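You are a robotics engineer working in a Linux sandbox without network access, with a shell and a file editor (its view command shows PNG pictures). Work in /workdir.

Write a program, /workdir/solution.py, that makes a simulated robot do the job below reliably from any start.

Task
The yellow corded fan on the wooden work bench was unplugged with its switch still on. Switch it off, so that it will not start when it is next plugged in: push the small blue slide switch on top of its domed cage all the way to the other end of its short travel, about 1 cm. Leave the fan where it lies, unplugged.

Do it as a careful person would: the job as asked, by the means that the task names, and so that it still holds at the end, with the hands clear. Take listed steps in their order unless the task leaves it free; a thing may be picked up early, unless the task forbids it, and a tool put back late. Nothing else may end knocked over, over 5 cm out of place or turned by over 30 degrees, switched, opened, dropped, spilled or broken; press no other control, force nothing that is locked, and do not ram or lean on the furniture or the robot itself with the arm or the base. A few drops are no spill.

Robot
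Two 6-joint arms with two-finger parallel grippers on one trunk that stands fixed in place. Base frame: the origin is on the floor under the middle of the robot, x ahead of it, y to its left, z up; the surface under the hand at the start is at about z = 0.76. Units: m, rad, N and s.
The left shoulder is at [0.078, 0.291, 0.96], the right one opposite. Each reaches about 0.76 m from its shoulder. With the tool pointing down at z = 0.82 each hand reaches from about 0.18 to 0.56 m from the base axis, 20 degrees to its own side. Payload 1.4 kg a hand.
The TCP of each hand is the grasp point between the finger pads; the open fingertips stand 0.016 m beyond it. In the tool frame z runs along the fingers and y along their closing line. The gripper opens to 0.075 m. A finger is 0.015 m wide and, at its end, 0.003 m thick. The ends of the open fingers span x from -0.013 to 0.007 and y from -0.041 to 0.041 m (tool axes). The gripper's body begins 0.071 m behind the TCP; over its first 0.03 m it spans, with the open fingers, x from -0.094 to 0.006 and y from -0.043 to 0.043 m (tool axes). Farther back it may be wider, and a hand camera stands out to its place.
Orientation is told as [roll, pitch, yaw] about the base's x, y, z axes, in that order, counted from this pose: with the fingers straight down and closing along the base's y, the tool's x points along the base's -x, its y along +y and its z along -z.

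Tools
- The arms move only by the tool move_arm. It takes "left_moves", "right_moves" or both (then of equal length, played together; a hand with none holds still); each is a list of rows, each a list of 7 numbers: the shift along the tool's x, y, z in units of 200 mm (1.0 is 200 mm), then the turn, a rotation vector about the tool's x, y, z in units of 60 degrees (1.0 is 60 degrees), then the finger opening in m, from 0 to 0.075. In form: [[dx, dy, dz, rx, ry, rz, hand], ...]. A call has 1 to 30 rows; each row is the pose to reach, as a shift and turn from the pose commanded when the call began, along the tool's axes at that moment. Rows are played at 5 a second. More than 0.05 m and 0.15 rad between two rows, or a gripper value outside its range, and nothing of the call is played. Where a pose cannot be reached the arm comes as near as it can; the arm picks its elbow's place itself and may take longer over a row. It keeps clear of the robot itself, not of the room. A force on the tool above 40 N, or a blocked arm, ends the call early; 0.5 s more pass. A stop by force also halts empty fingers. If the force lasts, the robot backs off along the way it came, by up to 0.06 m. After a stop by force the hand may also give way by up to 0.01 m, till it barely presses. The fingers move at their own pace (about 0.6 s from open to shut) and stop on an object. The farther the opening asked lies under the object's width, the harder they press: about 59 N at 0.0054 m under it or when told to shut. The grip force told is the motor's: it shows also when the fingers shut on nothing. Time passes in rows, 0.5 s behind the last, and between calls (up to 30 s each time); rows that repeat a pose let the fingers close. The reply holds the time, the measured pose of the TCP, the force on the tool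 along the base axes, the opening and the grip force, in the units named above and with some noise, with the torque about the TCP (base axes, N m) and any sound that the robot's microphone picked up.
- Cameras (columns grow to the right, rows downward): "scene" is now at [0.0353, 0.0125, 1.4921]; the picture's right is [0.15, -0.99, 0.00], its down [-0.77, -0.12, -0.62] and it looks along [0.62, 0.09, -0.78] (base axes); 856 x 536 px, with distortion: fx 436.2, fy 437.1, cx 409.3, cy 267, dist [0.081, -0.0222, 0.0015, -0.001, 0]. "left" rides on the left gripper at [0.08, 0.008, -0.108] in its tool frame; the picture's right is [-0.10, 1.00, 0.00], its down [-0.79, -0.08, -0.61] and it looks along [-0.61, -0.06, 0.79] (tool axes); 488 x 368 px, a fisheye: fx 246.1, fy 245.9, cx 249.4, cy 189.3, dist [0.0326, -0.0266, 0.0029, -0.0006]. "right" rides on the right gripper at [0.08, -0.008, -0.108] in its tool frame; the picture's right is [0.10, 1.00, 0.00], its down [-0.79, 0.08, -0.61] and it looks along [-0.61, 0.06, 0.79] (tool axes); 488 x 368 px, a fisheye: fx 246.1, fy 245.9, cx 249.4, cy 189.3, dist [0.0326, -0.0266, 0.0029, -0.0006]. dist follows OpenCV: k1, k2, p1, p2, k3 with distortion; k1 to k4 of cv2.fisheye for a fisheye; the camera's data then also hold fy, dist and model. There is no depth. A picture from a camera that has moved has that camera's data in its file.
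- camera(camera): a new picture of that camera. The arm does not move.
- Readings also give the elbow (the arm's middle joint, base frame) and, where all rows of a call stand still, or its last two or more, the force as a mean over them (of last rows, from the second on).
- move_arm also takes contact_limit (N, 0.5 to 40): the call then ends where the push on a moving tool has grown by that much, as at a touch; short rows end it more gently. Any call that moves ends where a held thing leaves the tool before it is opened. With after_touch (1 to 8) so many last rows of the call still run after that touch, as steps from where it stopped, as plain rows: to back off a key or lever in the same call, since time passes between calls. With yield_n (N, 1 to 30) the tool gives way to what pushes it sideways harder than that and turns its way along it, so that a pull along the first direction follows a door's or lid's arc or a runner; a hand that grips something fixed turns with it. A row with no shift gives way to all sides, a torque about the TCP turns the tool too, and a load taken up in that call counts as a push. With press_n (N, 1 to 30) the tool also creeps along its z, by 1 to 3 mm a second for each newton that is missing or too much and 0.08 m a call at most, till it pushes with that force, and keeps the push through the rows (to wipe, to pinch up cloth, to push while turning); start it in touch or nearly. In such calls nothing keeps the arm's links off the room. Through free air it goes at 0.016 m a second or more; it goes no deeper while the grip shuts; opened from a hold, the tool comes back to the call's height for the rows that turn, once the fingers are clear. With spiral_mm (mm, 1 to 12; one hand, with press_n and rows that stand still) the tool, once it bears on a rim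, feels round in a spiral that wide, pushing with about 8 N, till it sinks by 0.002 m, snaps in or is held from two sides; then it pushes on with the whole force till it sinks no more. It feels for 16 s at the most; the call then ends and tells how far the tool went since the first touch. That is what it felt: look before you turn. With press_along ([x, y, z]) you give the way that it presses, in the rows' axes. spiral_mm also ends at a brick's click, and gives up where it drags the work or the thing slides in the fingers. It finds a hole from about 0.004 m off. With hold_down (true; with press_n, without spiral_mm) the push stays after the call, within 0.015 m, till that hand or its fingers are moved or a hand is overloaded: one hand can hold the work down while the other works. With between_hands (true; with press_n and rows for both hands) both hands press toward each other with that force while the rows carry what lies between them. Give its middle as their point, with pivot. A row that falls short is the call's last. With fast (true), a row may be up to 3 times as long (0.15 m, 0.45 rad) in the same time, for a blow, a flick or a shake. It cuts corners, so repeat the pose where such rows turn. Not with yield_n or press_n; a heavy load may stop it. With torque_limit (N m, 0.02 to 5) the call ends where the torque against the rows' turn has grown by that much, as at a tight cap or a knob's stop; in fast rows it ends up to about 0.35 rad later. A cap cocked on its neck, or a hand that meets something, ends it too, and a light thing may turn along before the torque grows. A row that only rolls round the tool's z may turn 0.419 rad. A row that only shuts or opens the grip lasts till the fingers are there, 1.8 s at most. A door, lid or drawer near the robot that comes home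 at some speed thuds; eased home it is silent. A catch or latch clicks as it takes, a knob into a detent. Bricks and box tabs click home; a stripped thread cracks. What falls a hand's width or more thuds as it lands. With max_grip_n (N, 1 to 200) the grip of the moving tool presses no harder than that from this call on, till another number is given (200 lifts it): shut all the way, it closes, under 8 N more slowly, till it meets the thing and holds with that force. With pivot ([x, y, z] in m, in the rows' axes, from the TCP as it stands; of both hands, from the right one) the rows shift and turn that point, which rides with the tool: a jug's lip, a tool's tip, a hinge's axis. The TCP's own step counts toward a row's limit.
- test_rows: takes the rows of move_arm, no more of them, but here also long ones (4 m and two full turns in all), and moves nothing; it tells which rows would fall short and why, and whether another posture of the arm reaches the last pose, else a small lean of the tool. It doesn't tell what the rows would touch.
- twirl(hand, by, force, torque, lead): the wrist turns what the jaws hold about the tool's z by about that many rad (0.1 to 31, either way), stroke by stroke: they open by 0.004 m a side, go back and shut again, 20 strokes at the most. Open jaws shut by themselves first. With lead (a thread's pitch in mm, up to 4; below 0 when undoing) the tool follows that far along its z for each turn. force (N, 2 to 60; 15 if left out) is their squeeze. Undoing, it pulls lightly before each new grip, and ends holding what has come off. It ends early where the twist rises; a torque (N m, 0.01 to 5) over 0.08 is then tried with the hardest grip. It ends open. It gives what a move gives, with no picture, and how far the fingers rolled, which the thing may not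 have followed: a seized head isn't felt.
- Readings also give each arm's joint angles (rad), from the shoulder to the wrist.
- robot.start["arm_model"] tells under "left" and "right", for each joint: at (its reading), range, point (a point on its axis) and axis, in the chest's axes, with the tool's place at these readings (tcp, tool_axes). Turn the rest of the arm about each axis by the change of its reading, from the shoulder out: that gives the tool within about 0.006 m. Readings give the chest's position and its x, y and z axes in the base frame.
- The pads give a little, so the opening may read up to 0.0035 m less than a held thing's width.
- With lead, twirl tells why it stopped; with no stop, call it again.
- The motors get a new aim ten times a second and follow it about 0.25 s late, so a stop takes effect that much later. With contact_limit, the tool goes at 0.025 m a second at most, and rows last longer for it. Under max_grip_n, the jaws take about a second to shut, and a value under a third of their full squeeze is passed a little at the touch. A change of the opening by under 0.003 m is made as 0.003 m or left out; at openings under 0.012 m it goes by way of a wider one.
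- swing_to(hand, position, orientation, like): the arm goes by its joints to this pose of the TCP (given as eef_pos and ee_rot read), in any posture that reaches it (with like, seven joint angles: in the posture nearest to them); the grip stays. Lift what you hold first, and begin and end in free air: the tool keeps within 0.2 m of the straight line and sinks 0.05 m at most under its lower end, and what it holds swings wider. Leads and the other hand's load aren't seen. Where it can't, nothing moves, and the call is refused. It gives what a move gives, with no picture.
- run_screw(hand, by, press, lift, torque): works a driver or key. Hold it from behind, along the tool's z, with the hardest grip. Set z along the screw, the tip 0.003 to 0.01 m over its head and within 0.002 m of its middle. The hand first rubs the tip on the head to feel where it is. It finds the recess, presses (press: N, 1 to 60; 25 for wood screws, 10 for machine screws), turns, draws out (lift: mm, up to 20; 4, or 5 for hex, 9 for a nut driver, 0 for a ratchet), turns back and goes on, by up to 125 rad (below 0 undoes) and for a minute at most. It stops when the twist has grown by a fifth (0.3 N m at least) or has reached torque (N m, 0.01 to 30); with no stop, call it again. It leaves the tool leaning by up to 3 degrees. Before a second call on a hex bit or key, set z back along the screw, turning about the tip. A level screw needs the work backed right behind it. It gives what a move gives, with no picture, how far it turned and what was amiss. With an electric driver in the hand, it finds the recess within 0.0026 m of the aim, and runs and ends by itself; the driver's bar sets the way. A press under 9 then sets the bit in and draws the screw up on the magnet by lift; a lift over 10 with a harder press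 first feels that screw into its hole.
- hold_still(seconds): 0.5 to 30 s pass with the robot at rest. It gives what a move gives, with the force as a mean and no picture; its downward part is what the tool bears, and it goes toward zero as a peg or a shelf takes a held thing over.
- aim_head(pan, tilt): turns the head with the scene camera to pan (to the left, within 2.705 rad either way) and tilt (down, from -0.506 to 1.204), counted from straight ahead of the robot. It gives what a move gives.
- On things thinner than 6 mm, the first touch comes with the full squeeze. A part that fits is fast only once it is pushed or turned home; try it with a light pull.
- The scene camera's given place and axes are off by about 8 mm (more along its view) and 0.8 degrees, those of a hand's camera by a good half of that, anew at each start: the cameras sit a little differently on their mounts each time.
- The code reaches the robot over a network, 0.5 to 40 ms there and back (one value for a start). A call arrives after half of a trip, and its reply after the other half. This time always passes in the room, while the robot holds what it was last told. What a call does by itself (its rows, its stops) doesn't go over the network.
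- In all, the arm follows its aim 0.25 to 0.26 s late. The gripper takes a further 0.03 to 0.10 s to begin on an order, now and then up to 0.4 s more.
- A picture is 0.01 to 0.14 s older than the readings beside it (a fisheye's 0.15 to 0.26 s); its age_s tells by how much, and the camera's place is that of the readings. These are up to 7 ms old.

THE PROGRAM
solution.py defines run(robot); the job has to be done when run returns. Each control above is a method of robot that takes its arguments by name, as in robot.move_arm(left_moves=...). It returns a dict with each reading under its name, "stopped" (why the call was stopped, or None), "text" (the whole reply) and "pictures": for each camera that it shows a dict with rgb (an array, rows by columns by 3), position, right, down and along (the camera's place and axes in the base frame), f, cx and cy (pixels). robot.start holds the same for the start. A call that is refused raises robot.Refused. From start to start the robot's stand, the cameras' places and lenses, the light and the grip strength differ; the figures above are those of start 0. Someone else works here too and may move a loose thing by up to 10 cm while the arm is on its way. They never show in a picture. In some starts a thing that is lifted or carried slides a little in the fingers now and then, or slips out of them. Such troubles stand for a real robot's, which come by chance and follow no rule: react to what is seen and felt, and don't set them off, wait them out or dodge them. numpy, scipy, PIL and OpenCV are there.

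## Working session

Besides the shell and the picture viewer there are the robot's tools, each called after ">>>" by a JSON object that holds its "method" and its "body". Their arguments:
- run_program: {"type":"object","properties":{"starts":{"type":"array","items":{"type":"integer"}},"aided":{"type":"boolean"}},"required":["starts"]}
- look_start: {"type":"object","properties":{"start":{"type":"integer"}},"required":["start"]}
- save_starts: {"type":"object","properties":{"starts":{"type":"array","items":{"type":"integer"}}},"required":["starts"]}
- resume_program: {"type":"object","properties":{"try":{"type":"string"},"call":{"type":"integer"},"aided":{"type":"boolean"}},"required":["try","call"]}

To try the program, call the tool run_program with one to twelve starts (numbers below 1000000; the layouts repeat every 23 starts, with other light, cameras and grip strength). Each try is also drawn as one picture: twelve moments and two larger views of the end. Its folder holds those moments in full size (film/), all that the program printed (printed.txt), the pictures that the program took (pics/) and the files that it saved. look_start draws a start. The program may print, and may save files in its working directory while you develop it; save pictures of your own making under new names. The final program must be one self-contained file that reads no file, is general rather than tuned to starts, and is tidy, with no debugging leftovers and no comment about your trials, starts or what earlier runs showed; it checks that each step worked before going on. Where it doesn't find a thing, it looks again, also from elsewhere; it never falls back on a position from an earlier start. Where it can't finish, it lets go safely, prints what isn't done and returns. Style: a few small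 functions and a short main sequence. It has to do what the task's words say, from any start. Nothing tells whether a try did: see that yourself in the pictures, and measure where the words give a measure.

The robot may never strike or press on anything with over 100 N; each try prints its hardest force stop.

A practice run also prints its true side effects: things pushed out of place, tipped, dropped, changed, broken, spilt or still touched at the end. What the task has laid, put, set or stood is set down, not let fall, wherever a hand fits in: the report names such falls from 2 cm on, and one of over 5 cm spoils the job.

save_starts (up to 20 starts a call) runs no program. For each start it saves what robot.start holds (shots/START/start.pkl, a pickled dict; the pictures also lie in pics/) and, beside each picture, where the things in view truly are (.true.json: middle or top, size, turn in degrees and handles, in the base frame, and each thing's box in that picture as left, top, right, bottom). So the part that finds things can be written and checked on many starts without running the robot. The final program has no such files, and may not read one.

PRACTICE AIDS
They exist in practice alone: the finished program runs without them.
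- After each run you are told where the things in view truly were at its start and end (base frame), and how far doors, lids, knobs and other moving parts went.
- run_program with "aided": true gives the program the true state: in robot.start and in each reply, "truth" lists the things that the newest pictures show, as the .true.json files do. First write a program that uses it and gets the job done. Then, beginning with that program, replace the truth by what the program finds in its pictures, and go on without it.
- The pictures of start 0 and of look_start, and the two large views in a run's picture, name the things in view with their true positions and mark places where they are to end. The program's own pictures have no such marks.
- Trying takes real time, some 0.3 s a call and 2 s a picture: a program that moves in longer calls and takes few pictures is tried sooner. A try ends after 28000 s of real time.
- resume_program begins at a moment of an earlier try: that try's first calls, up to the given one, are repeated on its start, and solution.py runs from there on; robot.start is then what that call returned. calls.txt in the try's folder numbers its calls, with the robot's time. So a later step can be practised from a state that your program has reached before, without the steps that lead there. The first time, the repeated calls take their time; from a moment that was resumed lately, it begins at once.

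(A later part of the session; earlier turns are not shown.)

```bash
cd /workdir && ls -la && cat lib.py && cat dbg.py && cat body.py && cat kin.py && cat data.py && cat mont.py
```

```text
total 12036
drwxr-xr-x  6 agent agent    4096 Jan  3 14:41 .
drwxr-xr-x 22 root  root     4096 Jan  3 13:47 ..
-rw-r--r--  1 agent agent 4330866 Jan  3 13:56 all.png
-rw-r--r--  1 agent agent     499 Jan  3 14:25 ana.py
-rw-r--r--  1 agent agent    1117 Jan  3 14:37 body.py
-rw-r--r--  1 agent agent 3250557 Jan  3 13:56 crops.png
-rw-r--r--  1 agent agent     930 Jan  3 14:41 data.py
-rw-r--r--  1 agent agent     653 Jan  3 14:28 dbg.py
-rw-r--r--  1 agent agent     849 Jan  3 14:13 fitk.py
-rw-r--r--  1 agent agent    1487 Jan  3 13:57 kin.py
-rw-r--r--  1 agent agent    1465 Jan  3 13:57 lib.py
-rw-r--r--  1 agent agent 4668873 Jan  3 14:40 m.png
-rw-r--r--  1 agent agent     659 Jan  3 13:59 mont.py
drwxr-xr-x  2 agent agent    4096 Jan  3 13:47 pics
-rw-r--r--  1 agent agent     803 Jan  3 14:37 reach.py
drwxr-xr-x 20 agent agent    4096 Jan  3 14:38 runs
drwxr-xr-x 25 agent agent    4096 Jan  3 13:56 shots
-rw-r--r--  1 agent agent    3235 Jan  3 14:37 solution.py
drwxr-xr-x  3 agent agent    4096 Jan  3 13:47 start0
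-rw-r--r--  1 agent agent    1338 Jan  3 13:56 tab.py
import numpy as np, cv2
from scipy.spatial.transform import Rotation as Ro
np.set_printoptions(precision=4,suppress=True,linewidth=160)
R0=np.diag([-1.,1,-1])
def rot(rpy): return Ro.from_euler('xyz',rpy).as_matrix()@R0
def rpy(R): return Ro.from_matrix(R@R0).as_euler('xyz')
class Arm:
    def __init__(s,robot,side):
        s.r=robot;s.side=side;s.last=robot.start
        s.p=np.array(robot.start[side+'_eef_pos']);s.R=rot(robot.start[side+'_ee_rot']);s.gap=robot.start[side+'_finger_gap']
    def rows(s,p,R,gap,step,hold):
        d=s.R.T@(np.array(p)-s.p);w=Ro.from_matrix(s.R.T@R).as_rotvec()
        n=int(max(1,np.ceil(np.linalg.norm(d)/step),np.ceil(np.linalg.norm(w)/0.13)))
        return [[*(d*min(k,n)/n/0.2),*(w*min(k,n)/n/np.radians(60)),gap] for k in range(1,n+1+hold)]
    def go(s,p=None,R=None,gap=None,step=0.03,hold=1,**kw):
        p=s.p if p is None else np.array(p,float);R=s.R if R is None else R;gap=s.gap if gap is None else gap
        rep=s.r.move_arm(**{s.side+'_moves':[[float(x) for x in r] for r in s.rows(p,R,gap,step,hold)]},**kw)
        s.p,s.R,s.gap,s.last=p,R,gap,rep
        print(s.side,'cmd',p,rpy(R),'got',np.array(rep[s.side+'_eef_pos'])-p,np.array(rep[s.side+'_ee_rot'])-rpy(R),'F',rep[s.side+'_wrist_force'],'gap',rep[s.side+'_finger_gap'],rep[s.side+'_finger_force'],rep['stopped'],list(rep['pictures']))
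        return rep
def truth(rep,name):
    for t in rep.get('truth',[]):
        if t['name']==name: return t
import json
def tr(robot,c='left'):
    r=robot.camera(camera=c)
    s=truth(r,'desk fan switch');f=truth(r,'desk fan motor cage')
    print('   TRUTH',s and (s['centre'],s['now']),f and (f['centre'],f['yaw'],f['tilt']))
def extra(r):
    return [l for l in r['text'].split('\n') if not l.startswith(('left','right','t:','chest','head'))]
def log(robot,*AA):
  r=robot.hold_still(seconds=0.6)
  for A in AA:
    h=A.side
    print('LOG',json.dumps(dict(h=h,p=list(A.p),rpy=list(rpy(A.R)),q=r[h+'_joint angles'],pm=r[h+'_eef_pos'],rm=r[h+'_ee_rot'],F=r.get(h+'_mean force',r[h+'_wrist_force']),T=r[h+'_ft_torque'],gap=r[h+'_finger_gap'])),extra(A.last))
def run(robot):
    L=Arm(robot,'left');Rr=Arm(robot,'right')
    r=Rr.go([0.33,-0.27,1.03],rot([0,-0.5,0.2]))
    r=L.go([0.33,0.27,1.03],rot([0,-0.5,-0.2]))
    robot.aim_head(pan=0,tilt=0.8)
    def see(c):
        r=robot.camera(camera=c);t=truth(r,'desk fan switch')
        print('SEE',c,json.dumps([t,truth(r,'desk fan'),truth(r,'desk fan motor cage')]))
        if t:
            see.sw=np.array(t['centre']);see.ax=np.array(t['axis'])
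        sw,ax=see.sw,see.ax
        return sw,ax,np.array([-ax[1],ax[0],0]),np.arctan2(ax[1],ax[0])
    sw,ax,lat,yaw=see('scene')
    Rr.go(sw-0.16*ax-0.10*lat+[0,0,0.07],rot([0,-0.7,yaw]))
    sw,ax,lat,yaw=see('right')
    Rr.go(sw-0.12*ax-0.119*lat+[0,0,0.02],rot([0,-0.9,yaw]),gap=0.04)
    sw,ax,lat,yaw=see('right')
    Rr.go(sw-0.10*ax-0.119*lat+[0,0,-0.027])
    sw,ax,lat,yaw=see('right')
    L.go(sw-0.10*ax+0.02*lat+[0,0,0.10],rot([0,-0.95,yaw]))
    sw,ax,lat,yaw=see('left')
    L.go(sw-0.02*ax+[0,0,0.05],rot([0,-1.1,yaw]),gap=0.04)
    sw,ax,lat,yaw=see('left')
    L.go(sw-0.007*ax+[0,0,0.028])
    sw,ax,lat,yaw=see('left')
    sw,ax,lat,yaw=see('right')
import pickle,numpy as np
from scipy.spatial.transform import Rotation as Ro
from scipy.optimize import least_squares
s=pickle.load(open('/workdir/shots/0/start.pkl','rb'))
R0=np.diag([-1.,1,-1])
def rot(rpy): return Ro.from_euler('xyz',rpy).as_matrix()@R0
def fk(h,q,full=False):
    m=s['arm_model'][h];R=np.eye(3);t=np.zeros(3);pts=[]
    for a,pt,ax,qq in zip(m['at'],m['point'],m['axis'],q):
        pts.append(R@np.array(pt)+t+[0,0,.96])
        if not any(ax): continue
        r=Ro.from_rotvec(np.array(ax)/np.linalg.norm(ax)*(qq-a)).as_matrix()
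        t=t+R@(pt-r@np.array(pt));R=R@r
    p=R@m['tcp']+t+[0,0,.96];A=R@np.array(m['tool_axes']).T
    return (p,A,pts) if full else (p,A)
def ik(h,p,R,q0=None):
    m=s['arm_model'][h];rg=np.array(m['range']);idx=[0,1,3,4,5,6]
    def f(x):
        q=np.zeros(7);q[idx]=x;pp,A=fk(h,q)
        return np.r_[pp-p,0.2*Ro.from_matrix(A@R.T).as_rotvec()]
    r=least_squares(f,np.array(m['at'] if q0 is None else q0)[idx],bounds=(rg[idx,0],rg[idx,1]))
    q=np.zeros(7);q[idx]=r.x
    return q,np.linalg.norm(r.fun)
if __name__=='__main__':
  np.set_printoptions(precision=2,suppress=True)
  for p in [(0.62,0,0.915),(0.66,0,0.915),(0.66,0.1,0.915),(0.70,0,0.915),(0.74,0,0.915),(0.66,0,0.98)]:
    for yaw in [0,-15,-27]:
        print(p,yaw,end=': ')
        for th in range(30,95,5):
            q,e=ik('left',np.array(p),rot([0,-np.radians(th),np.radians(yaw)]))
            if e<1e-4: print(th,q);break
        else: print('none')
import glob,json,cv2,numpy as np,os
def load(f):
    d=json.load(open(f[:-4]+'.json'));d={k:(np.array(v) if isinstance(v,list) else v) for k,v in d.items()}
    d['rgb']=cv2.imread(f)[...,::-1].copy();d['file']=f;return d
def fan_truth(s):
    s%=23
    T={t['name']:t for c in ['left','right','scene'] for t in json.load(open(f'/workdir/shots/{s}/pics/000_{c}.true.json'))['things']}
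    cg=T['desk fan motor cage'];yaw=np.radians(cg['yaw'])
    if 'desk fan switch' in T: a=T['desk fan switch']['axis'];yaw=(yaw+np.arctan2(a[1],a[0]))/2
    c=np.array(T['desk fan']['centre']) if 'desk fan' in T else np.array(cg['centre'])+0.0092*np.array([-np.sin(yaw),np.cos(yaw),0])
    c[2]=0.76;return c,yaw
def pics(run='009'):
    out=[]
    for d in sorted(glob.glob(f'/workdir/runs/{run}_start*')):
        s=int(d.split('start')[-1])
        out+=[(s,f) for f in sorted(glob.glob(d+'/pics/*.png')) if '/000_' not in f]
    return out
import sys,cv2,numpy as np
# mont.py out scale cols files...   (hand pictures turned upright)
out,sc,cols=sys.argv[1],float(sys.argv[2]),int(sys.argv[3]);ims=[]
for f in sys.argv[4:]:
    im=cv2.imread(f)
    if 'scene' not in f: im=im[::-1,::-1]
    im=cv2.resize(im,None,fx=sc,fy=sc,interpolation=cv2.INTER_CUBIC);cv2.putText(im,f.split('/')[-1][:-4],(5,20),0,.6,(255,0,255),2);ims.append(im)
H=max(i.shape[0] for i in ims);W=max(i.shape[1] for i in ims)
ims=[cv2.copyMakeBorder(i,0,H-i.shape[0],0,W-i.shape[1],0) for i in ims]
while len(ims)%cols: ims.append(ims[0]*0)
cv2.imwrite(out,np.vstack([np.hstack(ims[k:k+cols]) for k in range(0,len(ims),cols)]))
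```

```bash
cd /workdir && ls runs runs/009_start1 runs/009_start1/pics shots/0 shots/0/pics && cat runs/009_start1/printed.txt | head -50 && cat shots/0/pics/*scene*.true.json | head -120
```

```text
runs:
003_start0
004_start0
005_start0
006_start0
007_start0
008_start0
009_start1
009_start10
009_start11
009_start12
009_start2
009_start3
009_start4
009_start5
009_start6
009_start7
009_start8
009_start9

runs/009_start1:
calls.txt
film
film.png
pics
printed.txt
solution.py

runs/009_start1/pics:
000_left.json
000_left.png
000_right.json
000_right.png
000_scene.json
000_scene.png
004_scene.json
004_scene.png
006_right.json
006_right.png
008_right.json
008_right.png
010_right.json
010_right.png
013_left.json
013_left.png
015_left.json
015_left.png
017_left.json
017_left.png
018_right.json
018_right.png

shots/0:
pics
start.pkl

shots/0/pics:
000_left.json
000_left.png
000_left.true.json
000_right.json
000_right.png
000_right.true.json
000_scene.json
000_scene.png
000_scene.true.json
right cmd [ 0.33 -0.27  1.03] [ 0.  -0.5  0.2] got [0.0007 0.     0.0005] [-0.005  0.002 -0.005] F [0.7, 0.2, -0.1] gap 0.0749 0.0 None []
left cmd [0.33 0.27 1.03] [ 0.  -0.5 -0.2] got [ 0.001   0.0024 -0.0007] [0.005 0.008 0.005] F [3.0, -1.2, 2.7] gap 0.0749 0.0 None []
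SEE scene [{"name": "desk fan switch", "centre": [0.643, -0.112, 0.905], "moves": "slides", "axis": [0.99, -0.11, 0.0], "now": 0.012, "shut_open": [0.0, 0.012]}, {"name": "desk fan", "centre": [0.636, -0.125, 0.776], "size": [0.217, 0.217, 0.032], "yaw": -6.0, "tilt": 0, "foot_top_z": [0.76, 0.792]}, {"name": "desk fan motor cage", "centre": [0.635, -0.134, 0.843], "size": [0.18, 0.198, 0.116], "yaw": -6.0, "tilt": 0, "foot_top_z": [0.785, 0.9]}]
right cmd [ 0.4736 -0.1934  0.975 ] [ 0.     -0.7    -0.1107] got [-0.0048 -0.0023 -0.    ] [-0.003   0.012   0.0077] F [-6.2, -3.5, -3.4] gap 0.0749 0.1 None []
SEE right [{"name": "desk fan switch", "centre": [0.643, -0.112, 0.905], "moves": "slides", "axis": [0.99, -0.11, 0.0], "now": 0.012, "shut_open": [0.0, 0.012]}, {"name": "desk fan", "centre": [0.636, -0.125, 0.776], "size": [0.217, 0.217, 0.032], "yaw": -6.0, "tilt": 0, "foot_top_z": [0.76, 0.792]}, {"name": "desk fan motor cage", "centre": [0.635, -0.134, 0.843], "size": [0.18, 0.198, 0.116], "yaw": -6.0, "tilt": 0, "foot_top_z": [0.785, 0.9]}]
right cmd [ 0.5111 -0.2166  0.925 ] [ 0.     -0.9    -0.1107] got [0.0009 0.0029 0.006 ] [ 0.016  -0.004  -0.0083] F [0.1, 0.0, 2.0] gap 0.0399 0.0 None []
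SEE right [{"name": "desk fan switch", "centre": [0.643, -0.112, 0.905], "moves": "slides", "axis": [0.99, -0.11, 0.0], "now": 0.012, "shut_open": [0.0, 0.012]}, {"name": "desk fan", "centre": [0.636, -0.125, 0.776], "size": [0.217, 0.217, 0.032], "yaw": -6.0, "tilt": 0, "foot_top_z": [0.76, 0.792]}, {"name": "desk fan motor cage", "centre": [0.635, -0.134, 0.843], "size": [0.18, 0.198, 0.116], "yaw": -6.0, "tilt": 0, "foot_top_z": [0.785, 0.9]}]
right cmd [ 0.5309 -0.2188  0.878 ] [ 0.     -0.9    -0.1107] got [0.0004 0.0015 0.0065] [ 0.009  -0.006  -0.0083] F [-1.2, 0.7, 2.5] gap 0.0399 0.1 None []
SEE right [{"name": "desk fan switch", "centre": [0.643, -0.112, 0.905], "moves": "slides", "axis": [0.99, -0.11, 0.0], "now": 0.012, "shut_open": [0.0, 0.012]}, {"name": "desk fan", "centre": [0.636, -0.125, 0.776], "size": [0.217, 0.217, 0.032], "yaw": -6.0, "tilt": 0, "foot_top_z": [0.76, 0.792]}, {"name": "desk fan motor cage", "centre": [0.635, -0.134, 0.843], "size": [0.18, 0.198, 0.116], "yaw": -6.0, "tilt": 0, "foot_top_z": [0.785, 0.9]}]
left cmd [ 0.5462 -0.0812  1.005 ] [ 0.     -0.95   -0.1107] got [-0.0007 -0.0003  0.0037] [-0.009  -0.001   0.0007] F [-10.2, 10.5, -4.8] gap 0.0749 0.1 None []
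SEE left [{"name": "desk fan switch", "centre": [0.643, -0.112, 0.905], "moves": "slides", "axis": [0.99, -0.11, 0.0], "now": 0.012, "shut_open": [0.0, 0.012]}, {"name": "desk fan", "centre": [0.636, -0.125, 0.776], "size": [0.217, 0.217, 0.032], "yaw": -6.0, "tilt": 0, "foot_top_z": [0.76, 0.792]}, {"name": "desk fan motor cage", "centre": [0.635, -0.134, 0.843], "size": [0.18, 0.198, 0.116], "yaw": -6.0, "tilt": 0, "foot_top_z": [0.785, 0.9]}]
left cmd [ 0.6232 -0.1098  0.955 ] [ 0.     -1.1    -0.1107] got [-0.032   0.0093  0.0285] [-0.032   0.048   0.0217] F [-4.0, 3.3, 1.0] gap 0.0399 0.0 None []
SEE left [{"name": "desk fan switch", "centre": [0.643, -0.112, 0.905], "moves": "slides", "axis": [0.99, -0.11, 0.0], "now": 0.012, "shut_open": [0.0, 0.012]}, {"name": "desk fan", "centre": [0.636, -0.125, 0.776], "size": [0.217, 0.217, 0.032], "yaw": -6.0, "tilt": 0, "foot_top_z": [0.76, 0.792]}, {"name": "desk fan motor cage", "centre": [0.635, -0.134, 0.843], "size": [0.18, 0.198, 0.116], "yaw": -6.0, "tilt": 0, "foot_top_z": [0.785, 0.9]}]
left cmd [ 0.6361 -0.1112  0.933 ] [ 0.     -1.1    -0.1107] got [-0.0317  0.0116  0.0228] [-0.021   0.048   0.0197] F [-3.7, 2.0, 0.1] gap 0.0399 0.0 None []
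SEE left [{"name": "desk fan switch", "centre": [0.643, -0.112, 0.905], "moves": "slides", "axis": [0.99, -0.11, 0.0], "now": 0.012, "shut_open": [0.0, 0.012]}, {"name": "desk fan", "centre": [0.636, -0.125, 0.776], "size": [0.217, 0.217, 0.032], "yaw": -6.0, "tilt": 0, "foot_top_z": [0.76, 0.792]}, {"name": "desk fan motor cage", "centre": [0.635, -0.134, 0.843], "size": [0.18, 0.198, 0.116], "yaw": -6.0, "tilt": 0, "foot_top_z": [0.785, 0.9]}]
SEE right [{"name": "desk fan switch", "centre": [0.643, -0.112, 0.905], "moves": "slides", "axis": [0.99, -0.11, 0.0], "now": 0.012, "shut_open": [0.0, 0.012]}, {"name": "desk fan", "centre": [0.636, -0.125, 0.776], "size": [0.217, 0.217, 0.032], "yaw": -6.0, "tilt": 0, "foot_top_z": [0.76, 0.792]}, {"name": "desk fan motor cage", "centre": [0.635, -0.134, 0.843], "size": [0.18, 0.198, 0.116], "yaw": -6.0, "tilt": 0, "foot_top_z": [0.785, 0.9]}]
{"time_s": 0.0, "things": [{"name": "desk fan switch", "centre": [0.647, 0.004, 0.905], "moves": "slides", "axis": [1.0, -0.05, 0.0], "now": 0.012, "shut_open": [0.0, 0.012], "box": [458, 203, 465, 211]}, {"name": "tester screwdriver", "centre": [0.588, 0.185, 0.768], "size": [0.172, 0.014, 0.019], "yaw": -13.0, "tilt": 30, "foot_top_z": [0.757, 0.779], "box": [348, 237, 386, 299]}, {"name": "desk fan motor cage", "centre": [0.64, -0.019, 0.843], "size": [0.18, 0.198, 0.116], "yaw": -3.0, "tilt": 0, "foot_top_z": [0.785, 0.9], "box": [417, 191, 526, 287]}, {"name": "desk fan cord", "centre": [0.607, -0.286, 0.784], "corners": [[0.671, -0.419, 0.762], [0.637, -0.086, 0.901], [0.507, -0.303, 0.762], [0.548, -0.433, 0.762]], "top_z": 0.913, "box": [508, 212, 689, 335]}, {"name": "tool drawer", "centre": [0.424, 0.297, 0.644], "handles": [[0.215, 0.307, 0.67]], "moves": "slides", "axis": [-1.0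, 0.05, 0.0], "now": 0.0, "shut_open": [0.0, 0.32], "box": [230, 447, 296, 466]}, {"name": "paint brush", "centre": [0.595, 0.293, 0.768], "size": [0.22, 0.051, 0.017], "yaw": 2.0, "tilt": 0, "foot_top_z": [0.76, 0.777], "handles": [[0.531, 0.291, 0.768]]}, {"name": "desk fan impeller", "centre": [0.64, -0.009, 0.797], "moves": "turns", "axis": [0.0, 0.0, 1.0], "pivot": [0.64, -0.009, 0.792], "now": -0.0, "shut_open": [0.0, 360.0], "box": [430, 223, 497, 276]}, {"name": "desk fan plug", "centre": [0.616, -0.29, 0.767], "size": [0.035, 0.014, 0.05], "yaw": 97.0, "tilt": 90, "foot_top_z": [0.76, 0.774]}, {"name": "desk fan", "centre": [0.64, -0.009, 0.776], "size": [0.217, 0.217, 0.032], "yaw": -3.0, "tilt": 0, "foot_top_z": [0.76, 0.792], "box": [406, 210, 512, 304]}]}
```

```bash
cd /workdir && python3 mont.py m.png 1.0 4 runs/009_start2/pics/0{06,08,10,18}_right.png runs/009_start2/pics/0{13,15,17}_left.png runs/009_start2/pics/000_left.png runs/009_start5/pics/0{06,08,10,18}_right.png runs/009_start5/pics/0{13,15,17}_left.png runs/009_start5/pics/000_right.png
```

```text
[ WARN:0@0.009] global loadsave.cpp:275 findDecoder imread_('runs/009_start2/pics/006_right.png'): can't open/read file: check file path/integrity
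Traceback (most recent call last):
  File "/workdir/mont.py", line 6, in <module>
    if 'scene' not in f: im=im[::-1,::-1]
                            ~~^^^^^^^^^^^
TypeError: 'NoneType' object is not subscriptable
```

View /workdir/m.png

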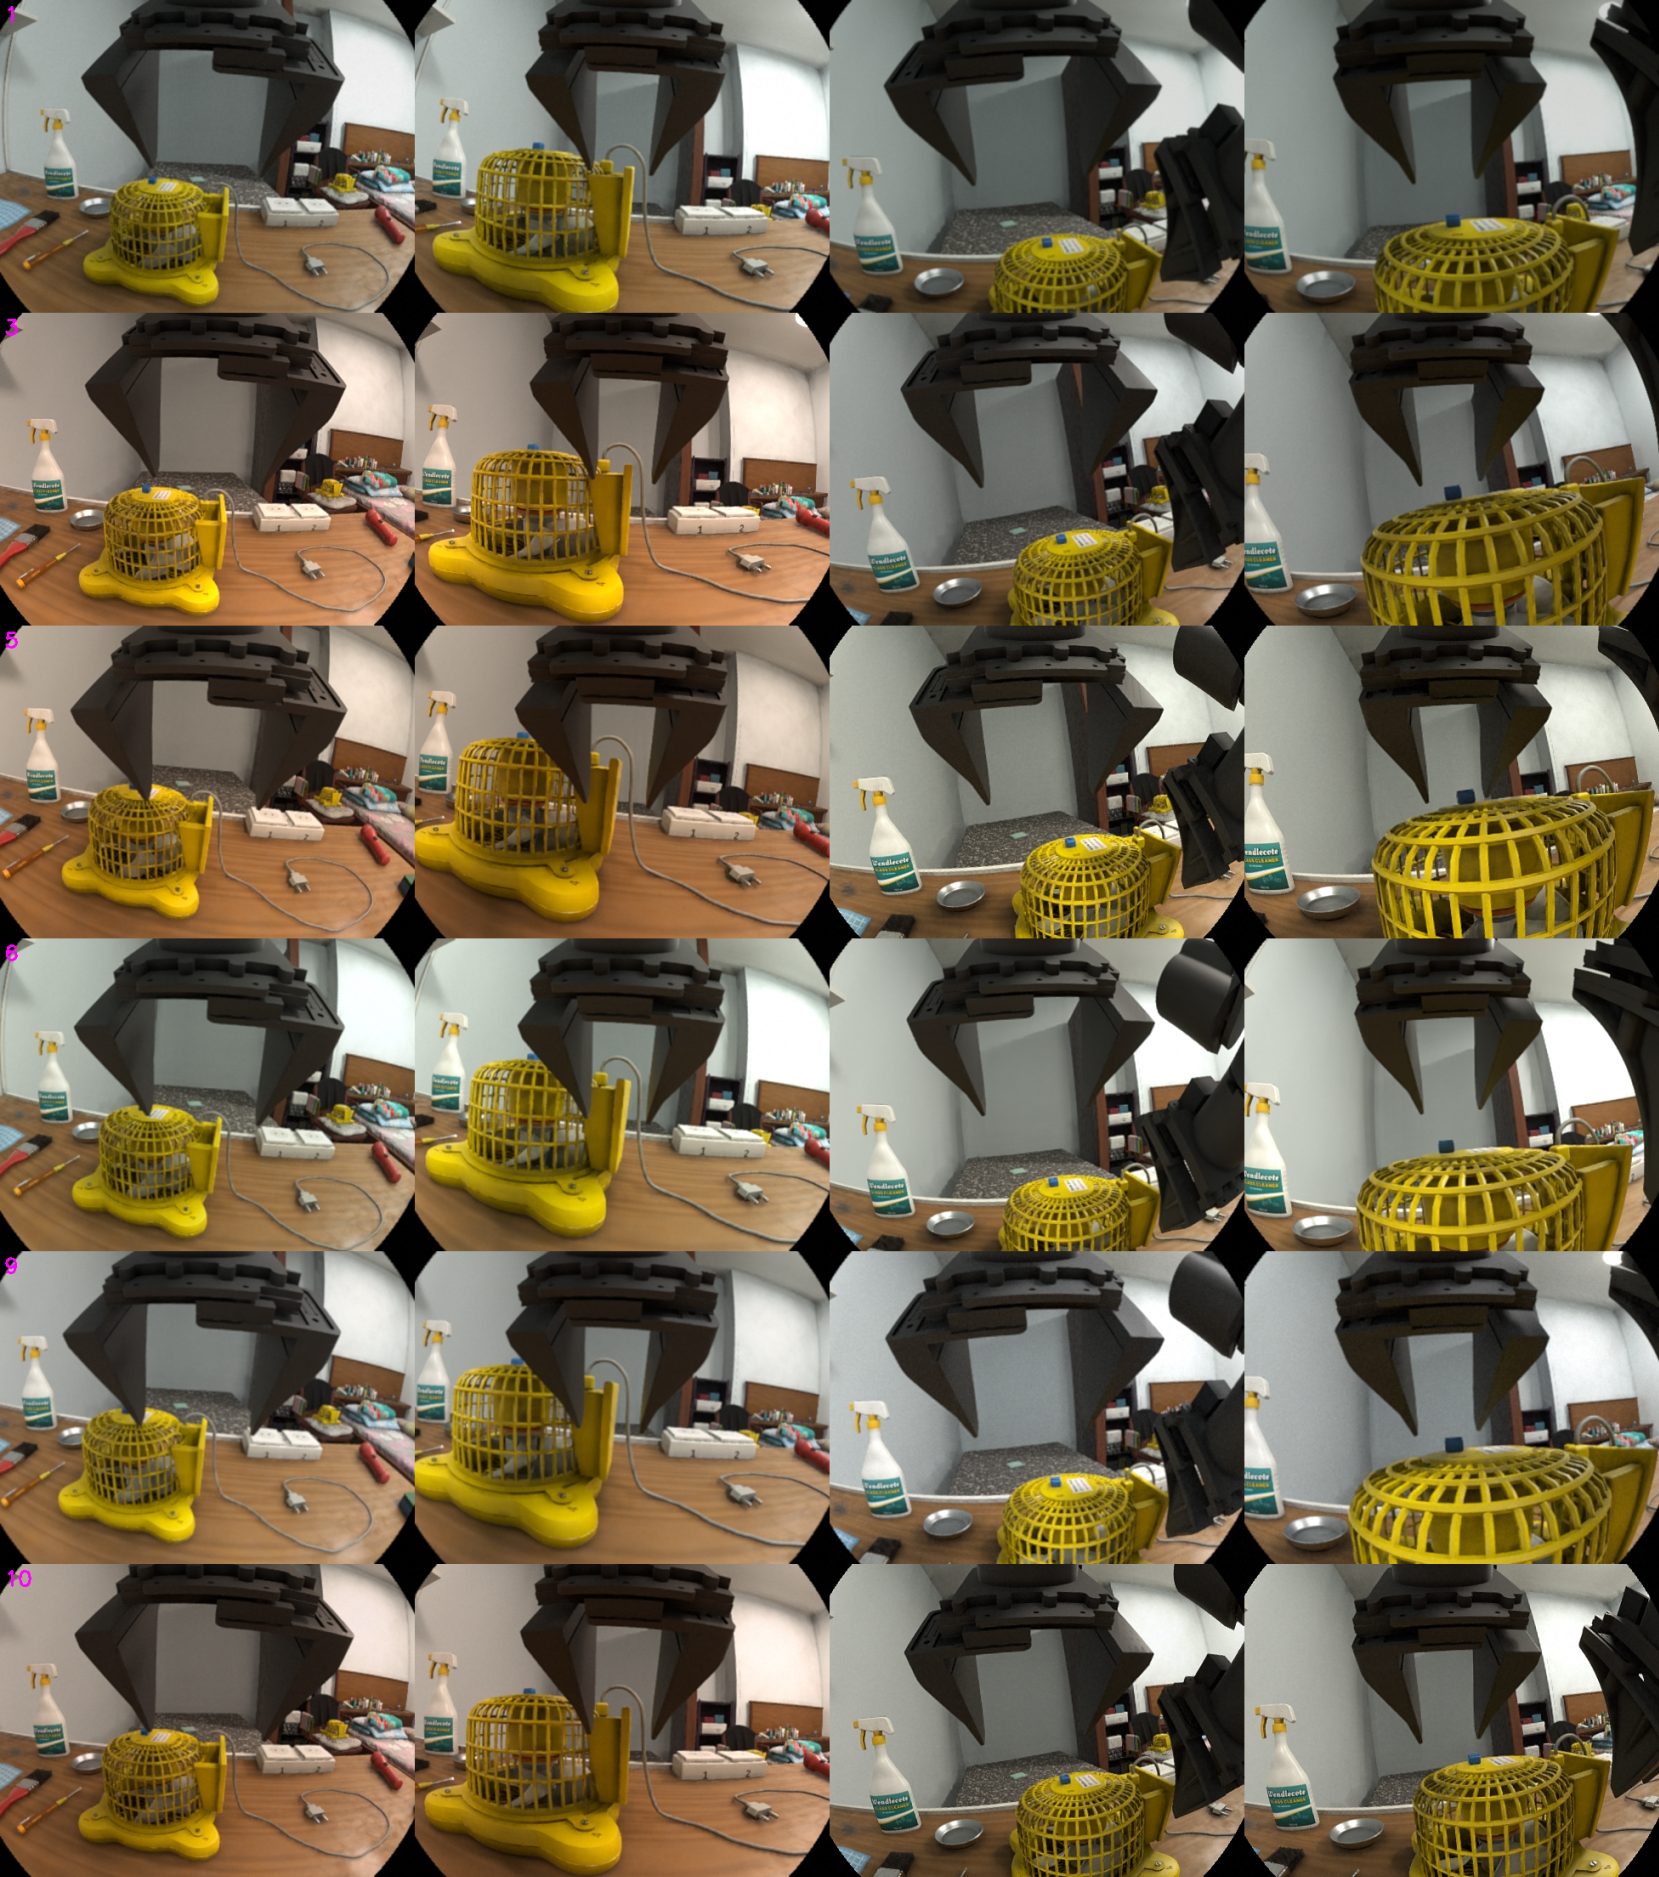

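View /workdir/runs/009_start2/pics/004_scene.png

```text
The path /workdir/runs/009_start2/pics/004_scene.png does not exist. Please provide a valid path.
```

```bash
cd /workdir && for d in runs/009_start*; do echo $d: $(ls $d/pics | grep png | tr '\n' ' '); done; cat runs/009_start1/pics/006_right.json; echo; cat runs/009_start1/pics/004_scene.json; echo; ls runs/008_start0/pics | grep png | tr '\n' ' '
```

```text
runs/009_start1: 000_left.png 000_right.png 000_scene.png 004_scene.png 006_right.png 008_right.png 010_right.png 013_left.png 015_left.png 017_left.png 018_right.png
runs/009_start10: 000_left.png 000_right.png 000_scene.png 005_scene.png 007_right.png 009_right.png 011_right.png 014_left.png 016_left.png 018_left.png 019_right.png
runs/009_start11: 000_left.png 000_right.png 000_scene.png 005_scene.png 007_right.png 009_right.png 012_right.png 014_left.png 016_left.png 019_left.png 020_right.png
runs/009_start12: 000_left.png 000_right.png 000_scene.png 005_scene.png 007_right.png 009_right.png 012_right.png 014_left.png 016_left.png 019_left.png 020_right.png
runs/009_start2: 000_left.png 000_right.png 000_scene.png 005_scene.png 007_right.png 009_right.png 011_right.png 014_left.png 016_left.png 018_left.png 019_right.png
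runs/009_start3: 000_left.png 000_right.png 000_scene.png 004_scene.png 006_right.png 008_right.png 011_right.png 013_left.png 015_left.png 018_left.png 019_right.png
runs/009_start4: 000_left.png 000_right.png 000_scene.png 005_scene.png 007_right.png 009_right.png 011_right.png 014_left.png 016_left.png 018_left.png 019_right.png
runs/009_start5: 000_left.png 000_right.png 000_scene.png 004_scene.png 006_right.png 008_right.png 010_right.png 013_left.png 015_left.png 017_left.png 018_right.png
runs/009_start6: 000_left.png 000_right.png 000_scene.png 005_scene.png 007_right.png 009_right.png 012_right.png 014_left.png 016_left.png 019_left.png 020_right.png
runs/009_start7: 000_left.png 000_right.png 000_scene.png 005_scene.png 007_right.png 009_right.png 011_right.png 014_left.png 016_left.png 018_left.png 019_right.png
runs/009_start8: 000_left.png 000_right.png 000_scene.png
runs/009_start9: 000_left.png 000_right.png 000_scene.png 005_scene.png 007_right.png 009_right.png 012_right.png 014_left.png 016_left.png 019_left.png 020_right.png
{"position": [0.3382, -0.188, 1.0086], "right": [0.0301, 0.9974, -0.0653], "down": [0.2277, 0.0567, 0.9721], "along": [0.9732, -0.0441, -0.2254], "f": 246.1, "cx": 249.4, "cy": 189.3, "fy": 245.9, "dist": [0.0326, -0.0266, 0.0029, -0.0006], "model": "fisheye", "age_s": 0.212}
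{"position": [0.042, -0.0, 1.5005], "right": [-0.0004, -1.0, 0.0], "down": [-0.7163, 0.0003, -0.6978], "along": [0.6978, -0.0003, -0.7163], "f": 405.6, "cx": 409.3, "cy": 267.0, "fy": 406.4, "dist": [0.081, -0.0222, 0.0015, -0.001, 0], "model": "radial", "age_s": 0.025}
000_left.png 000_right.png 000_scene.png 002_right.png 004_right.png 007_right.png 010_right.png 018_left.png 019_right.png 020_scene.png 023_left.png 026_left.png 030_left.png 033_left.png 037_left.png 040_left.png 043_left.png 047_left.png 050_left.png 054_left.png 057_left.png 060_left.png 064_left.png 067_left.png 068_right.png 069_scene.png 073_left.png 
```

```bash
cd /workdir && python3 mont.py m.png 2.0 2 runs/009_start2/pics/0{07,11}_right.png runs/009_start2/pics/0{14,18}_left.png && python3 -c "
import cv2
im=cv2.imread('runs/009_start2/pics/005_scene.png');cv2.imwrite('m2.png',cv2.resize(im,None,fx=2,fy=2,interpolation=cv2.INTER_CUBIC))"
```

```text
(no output)
```

View /workdir/m.png

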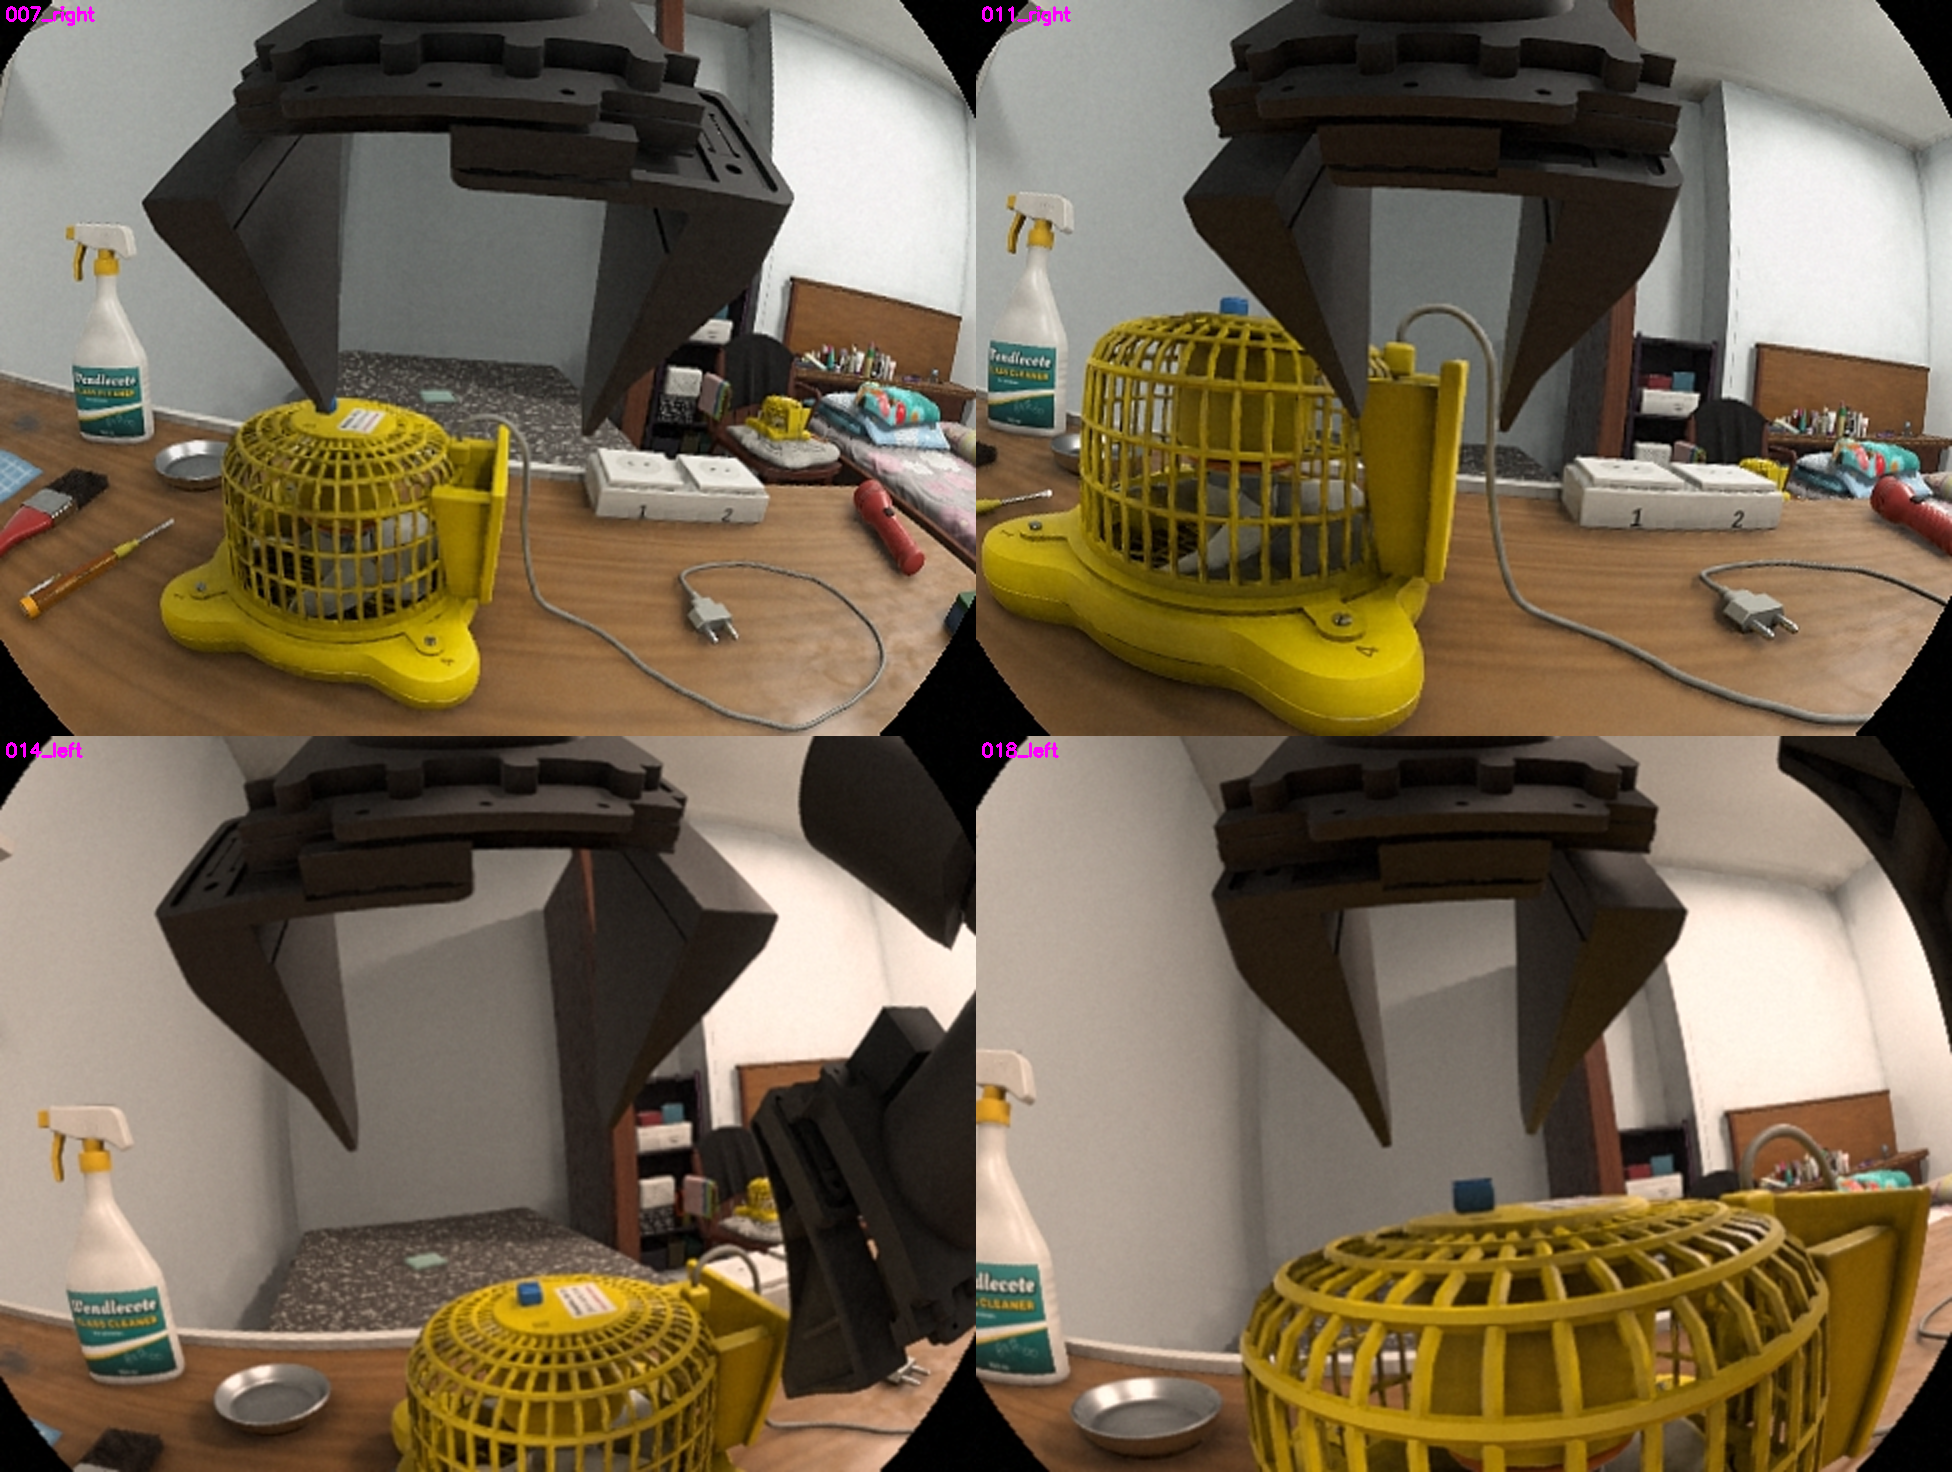

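View /workdir/m2.png

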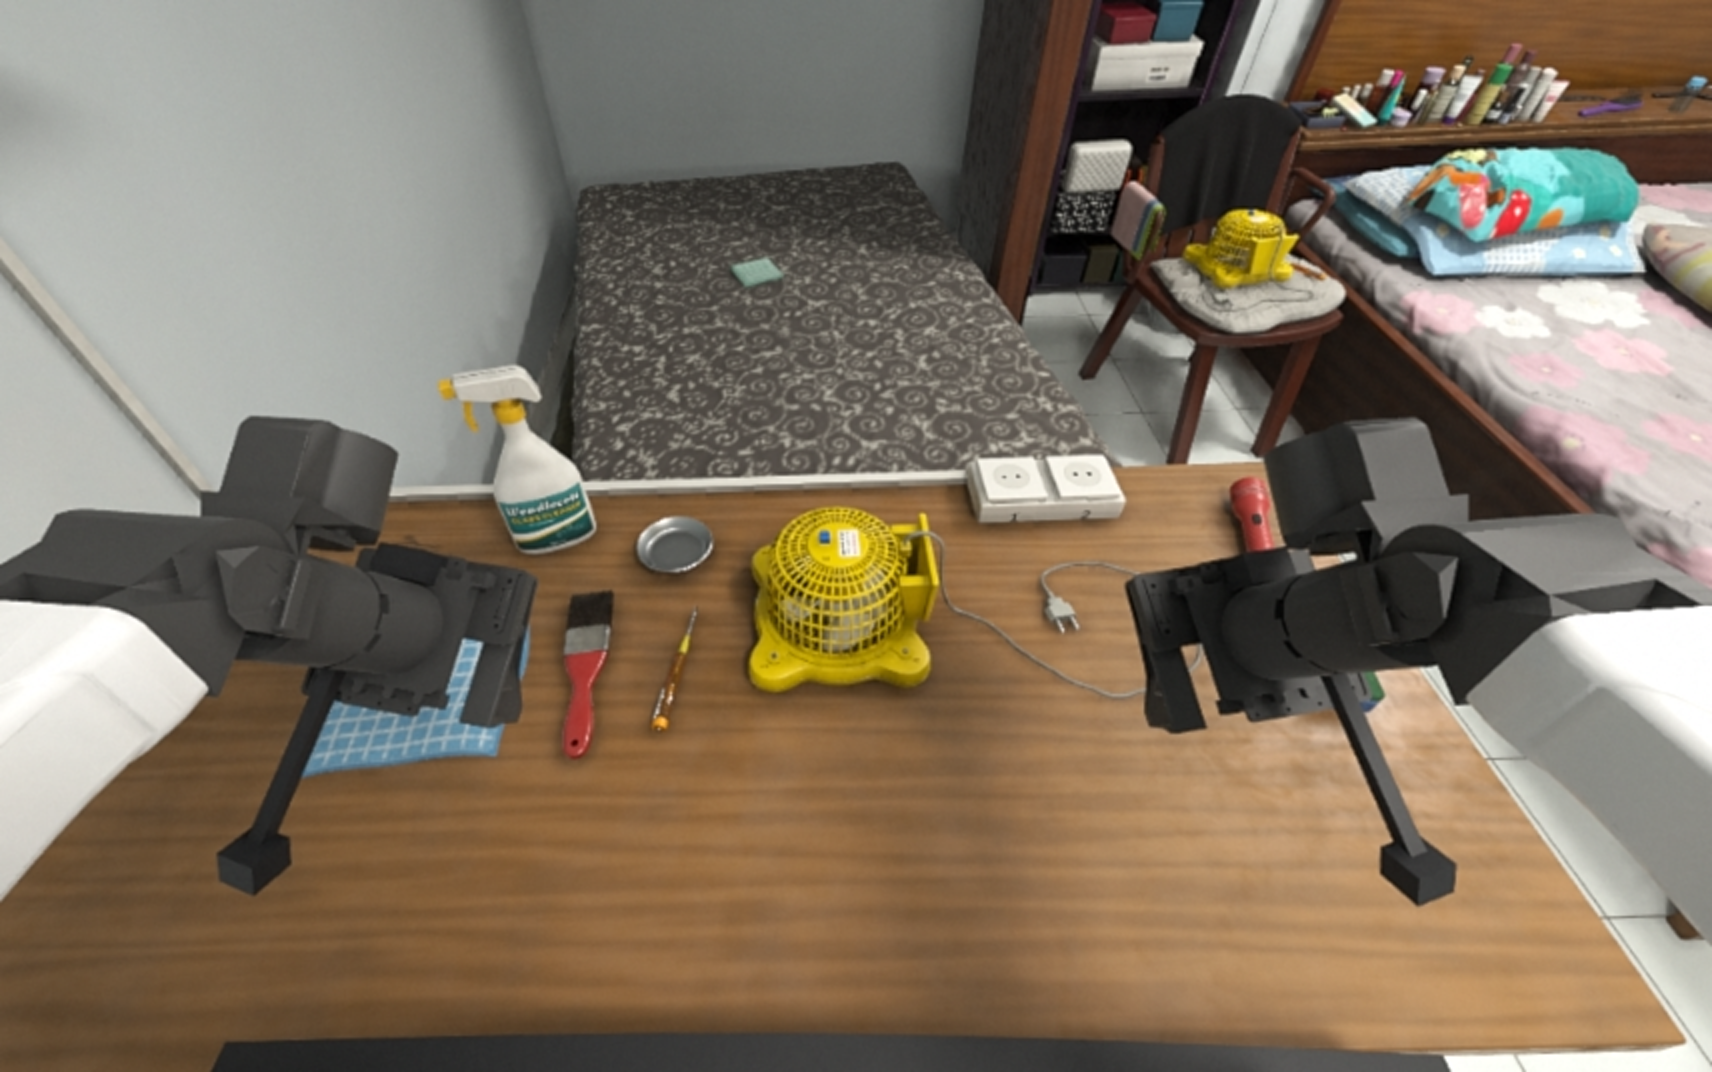

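```bash
cd /workdir && python3 mont.py m.png 1.0 4 shots/{1,2,3,4,5,6}/pics/000_{left,right}.png && python3 - <<'E'
import cv2,numpy as np
im=cv2.imread('shots/3/pics/000_left.png')[::-1,::-1].astype(float)/255
cv2.imwrite('m2.png',cv2.resize((im**0.55*255).astype(np.uint8)[:260,50:440],None,fx=4,fy=4,interpolation=cv2.INTER_CUBIC))
E
```

```text
(no output)
```

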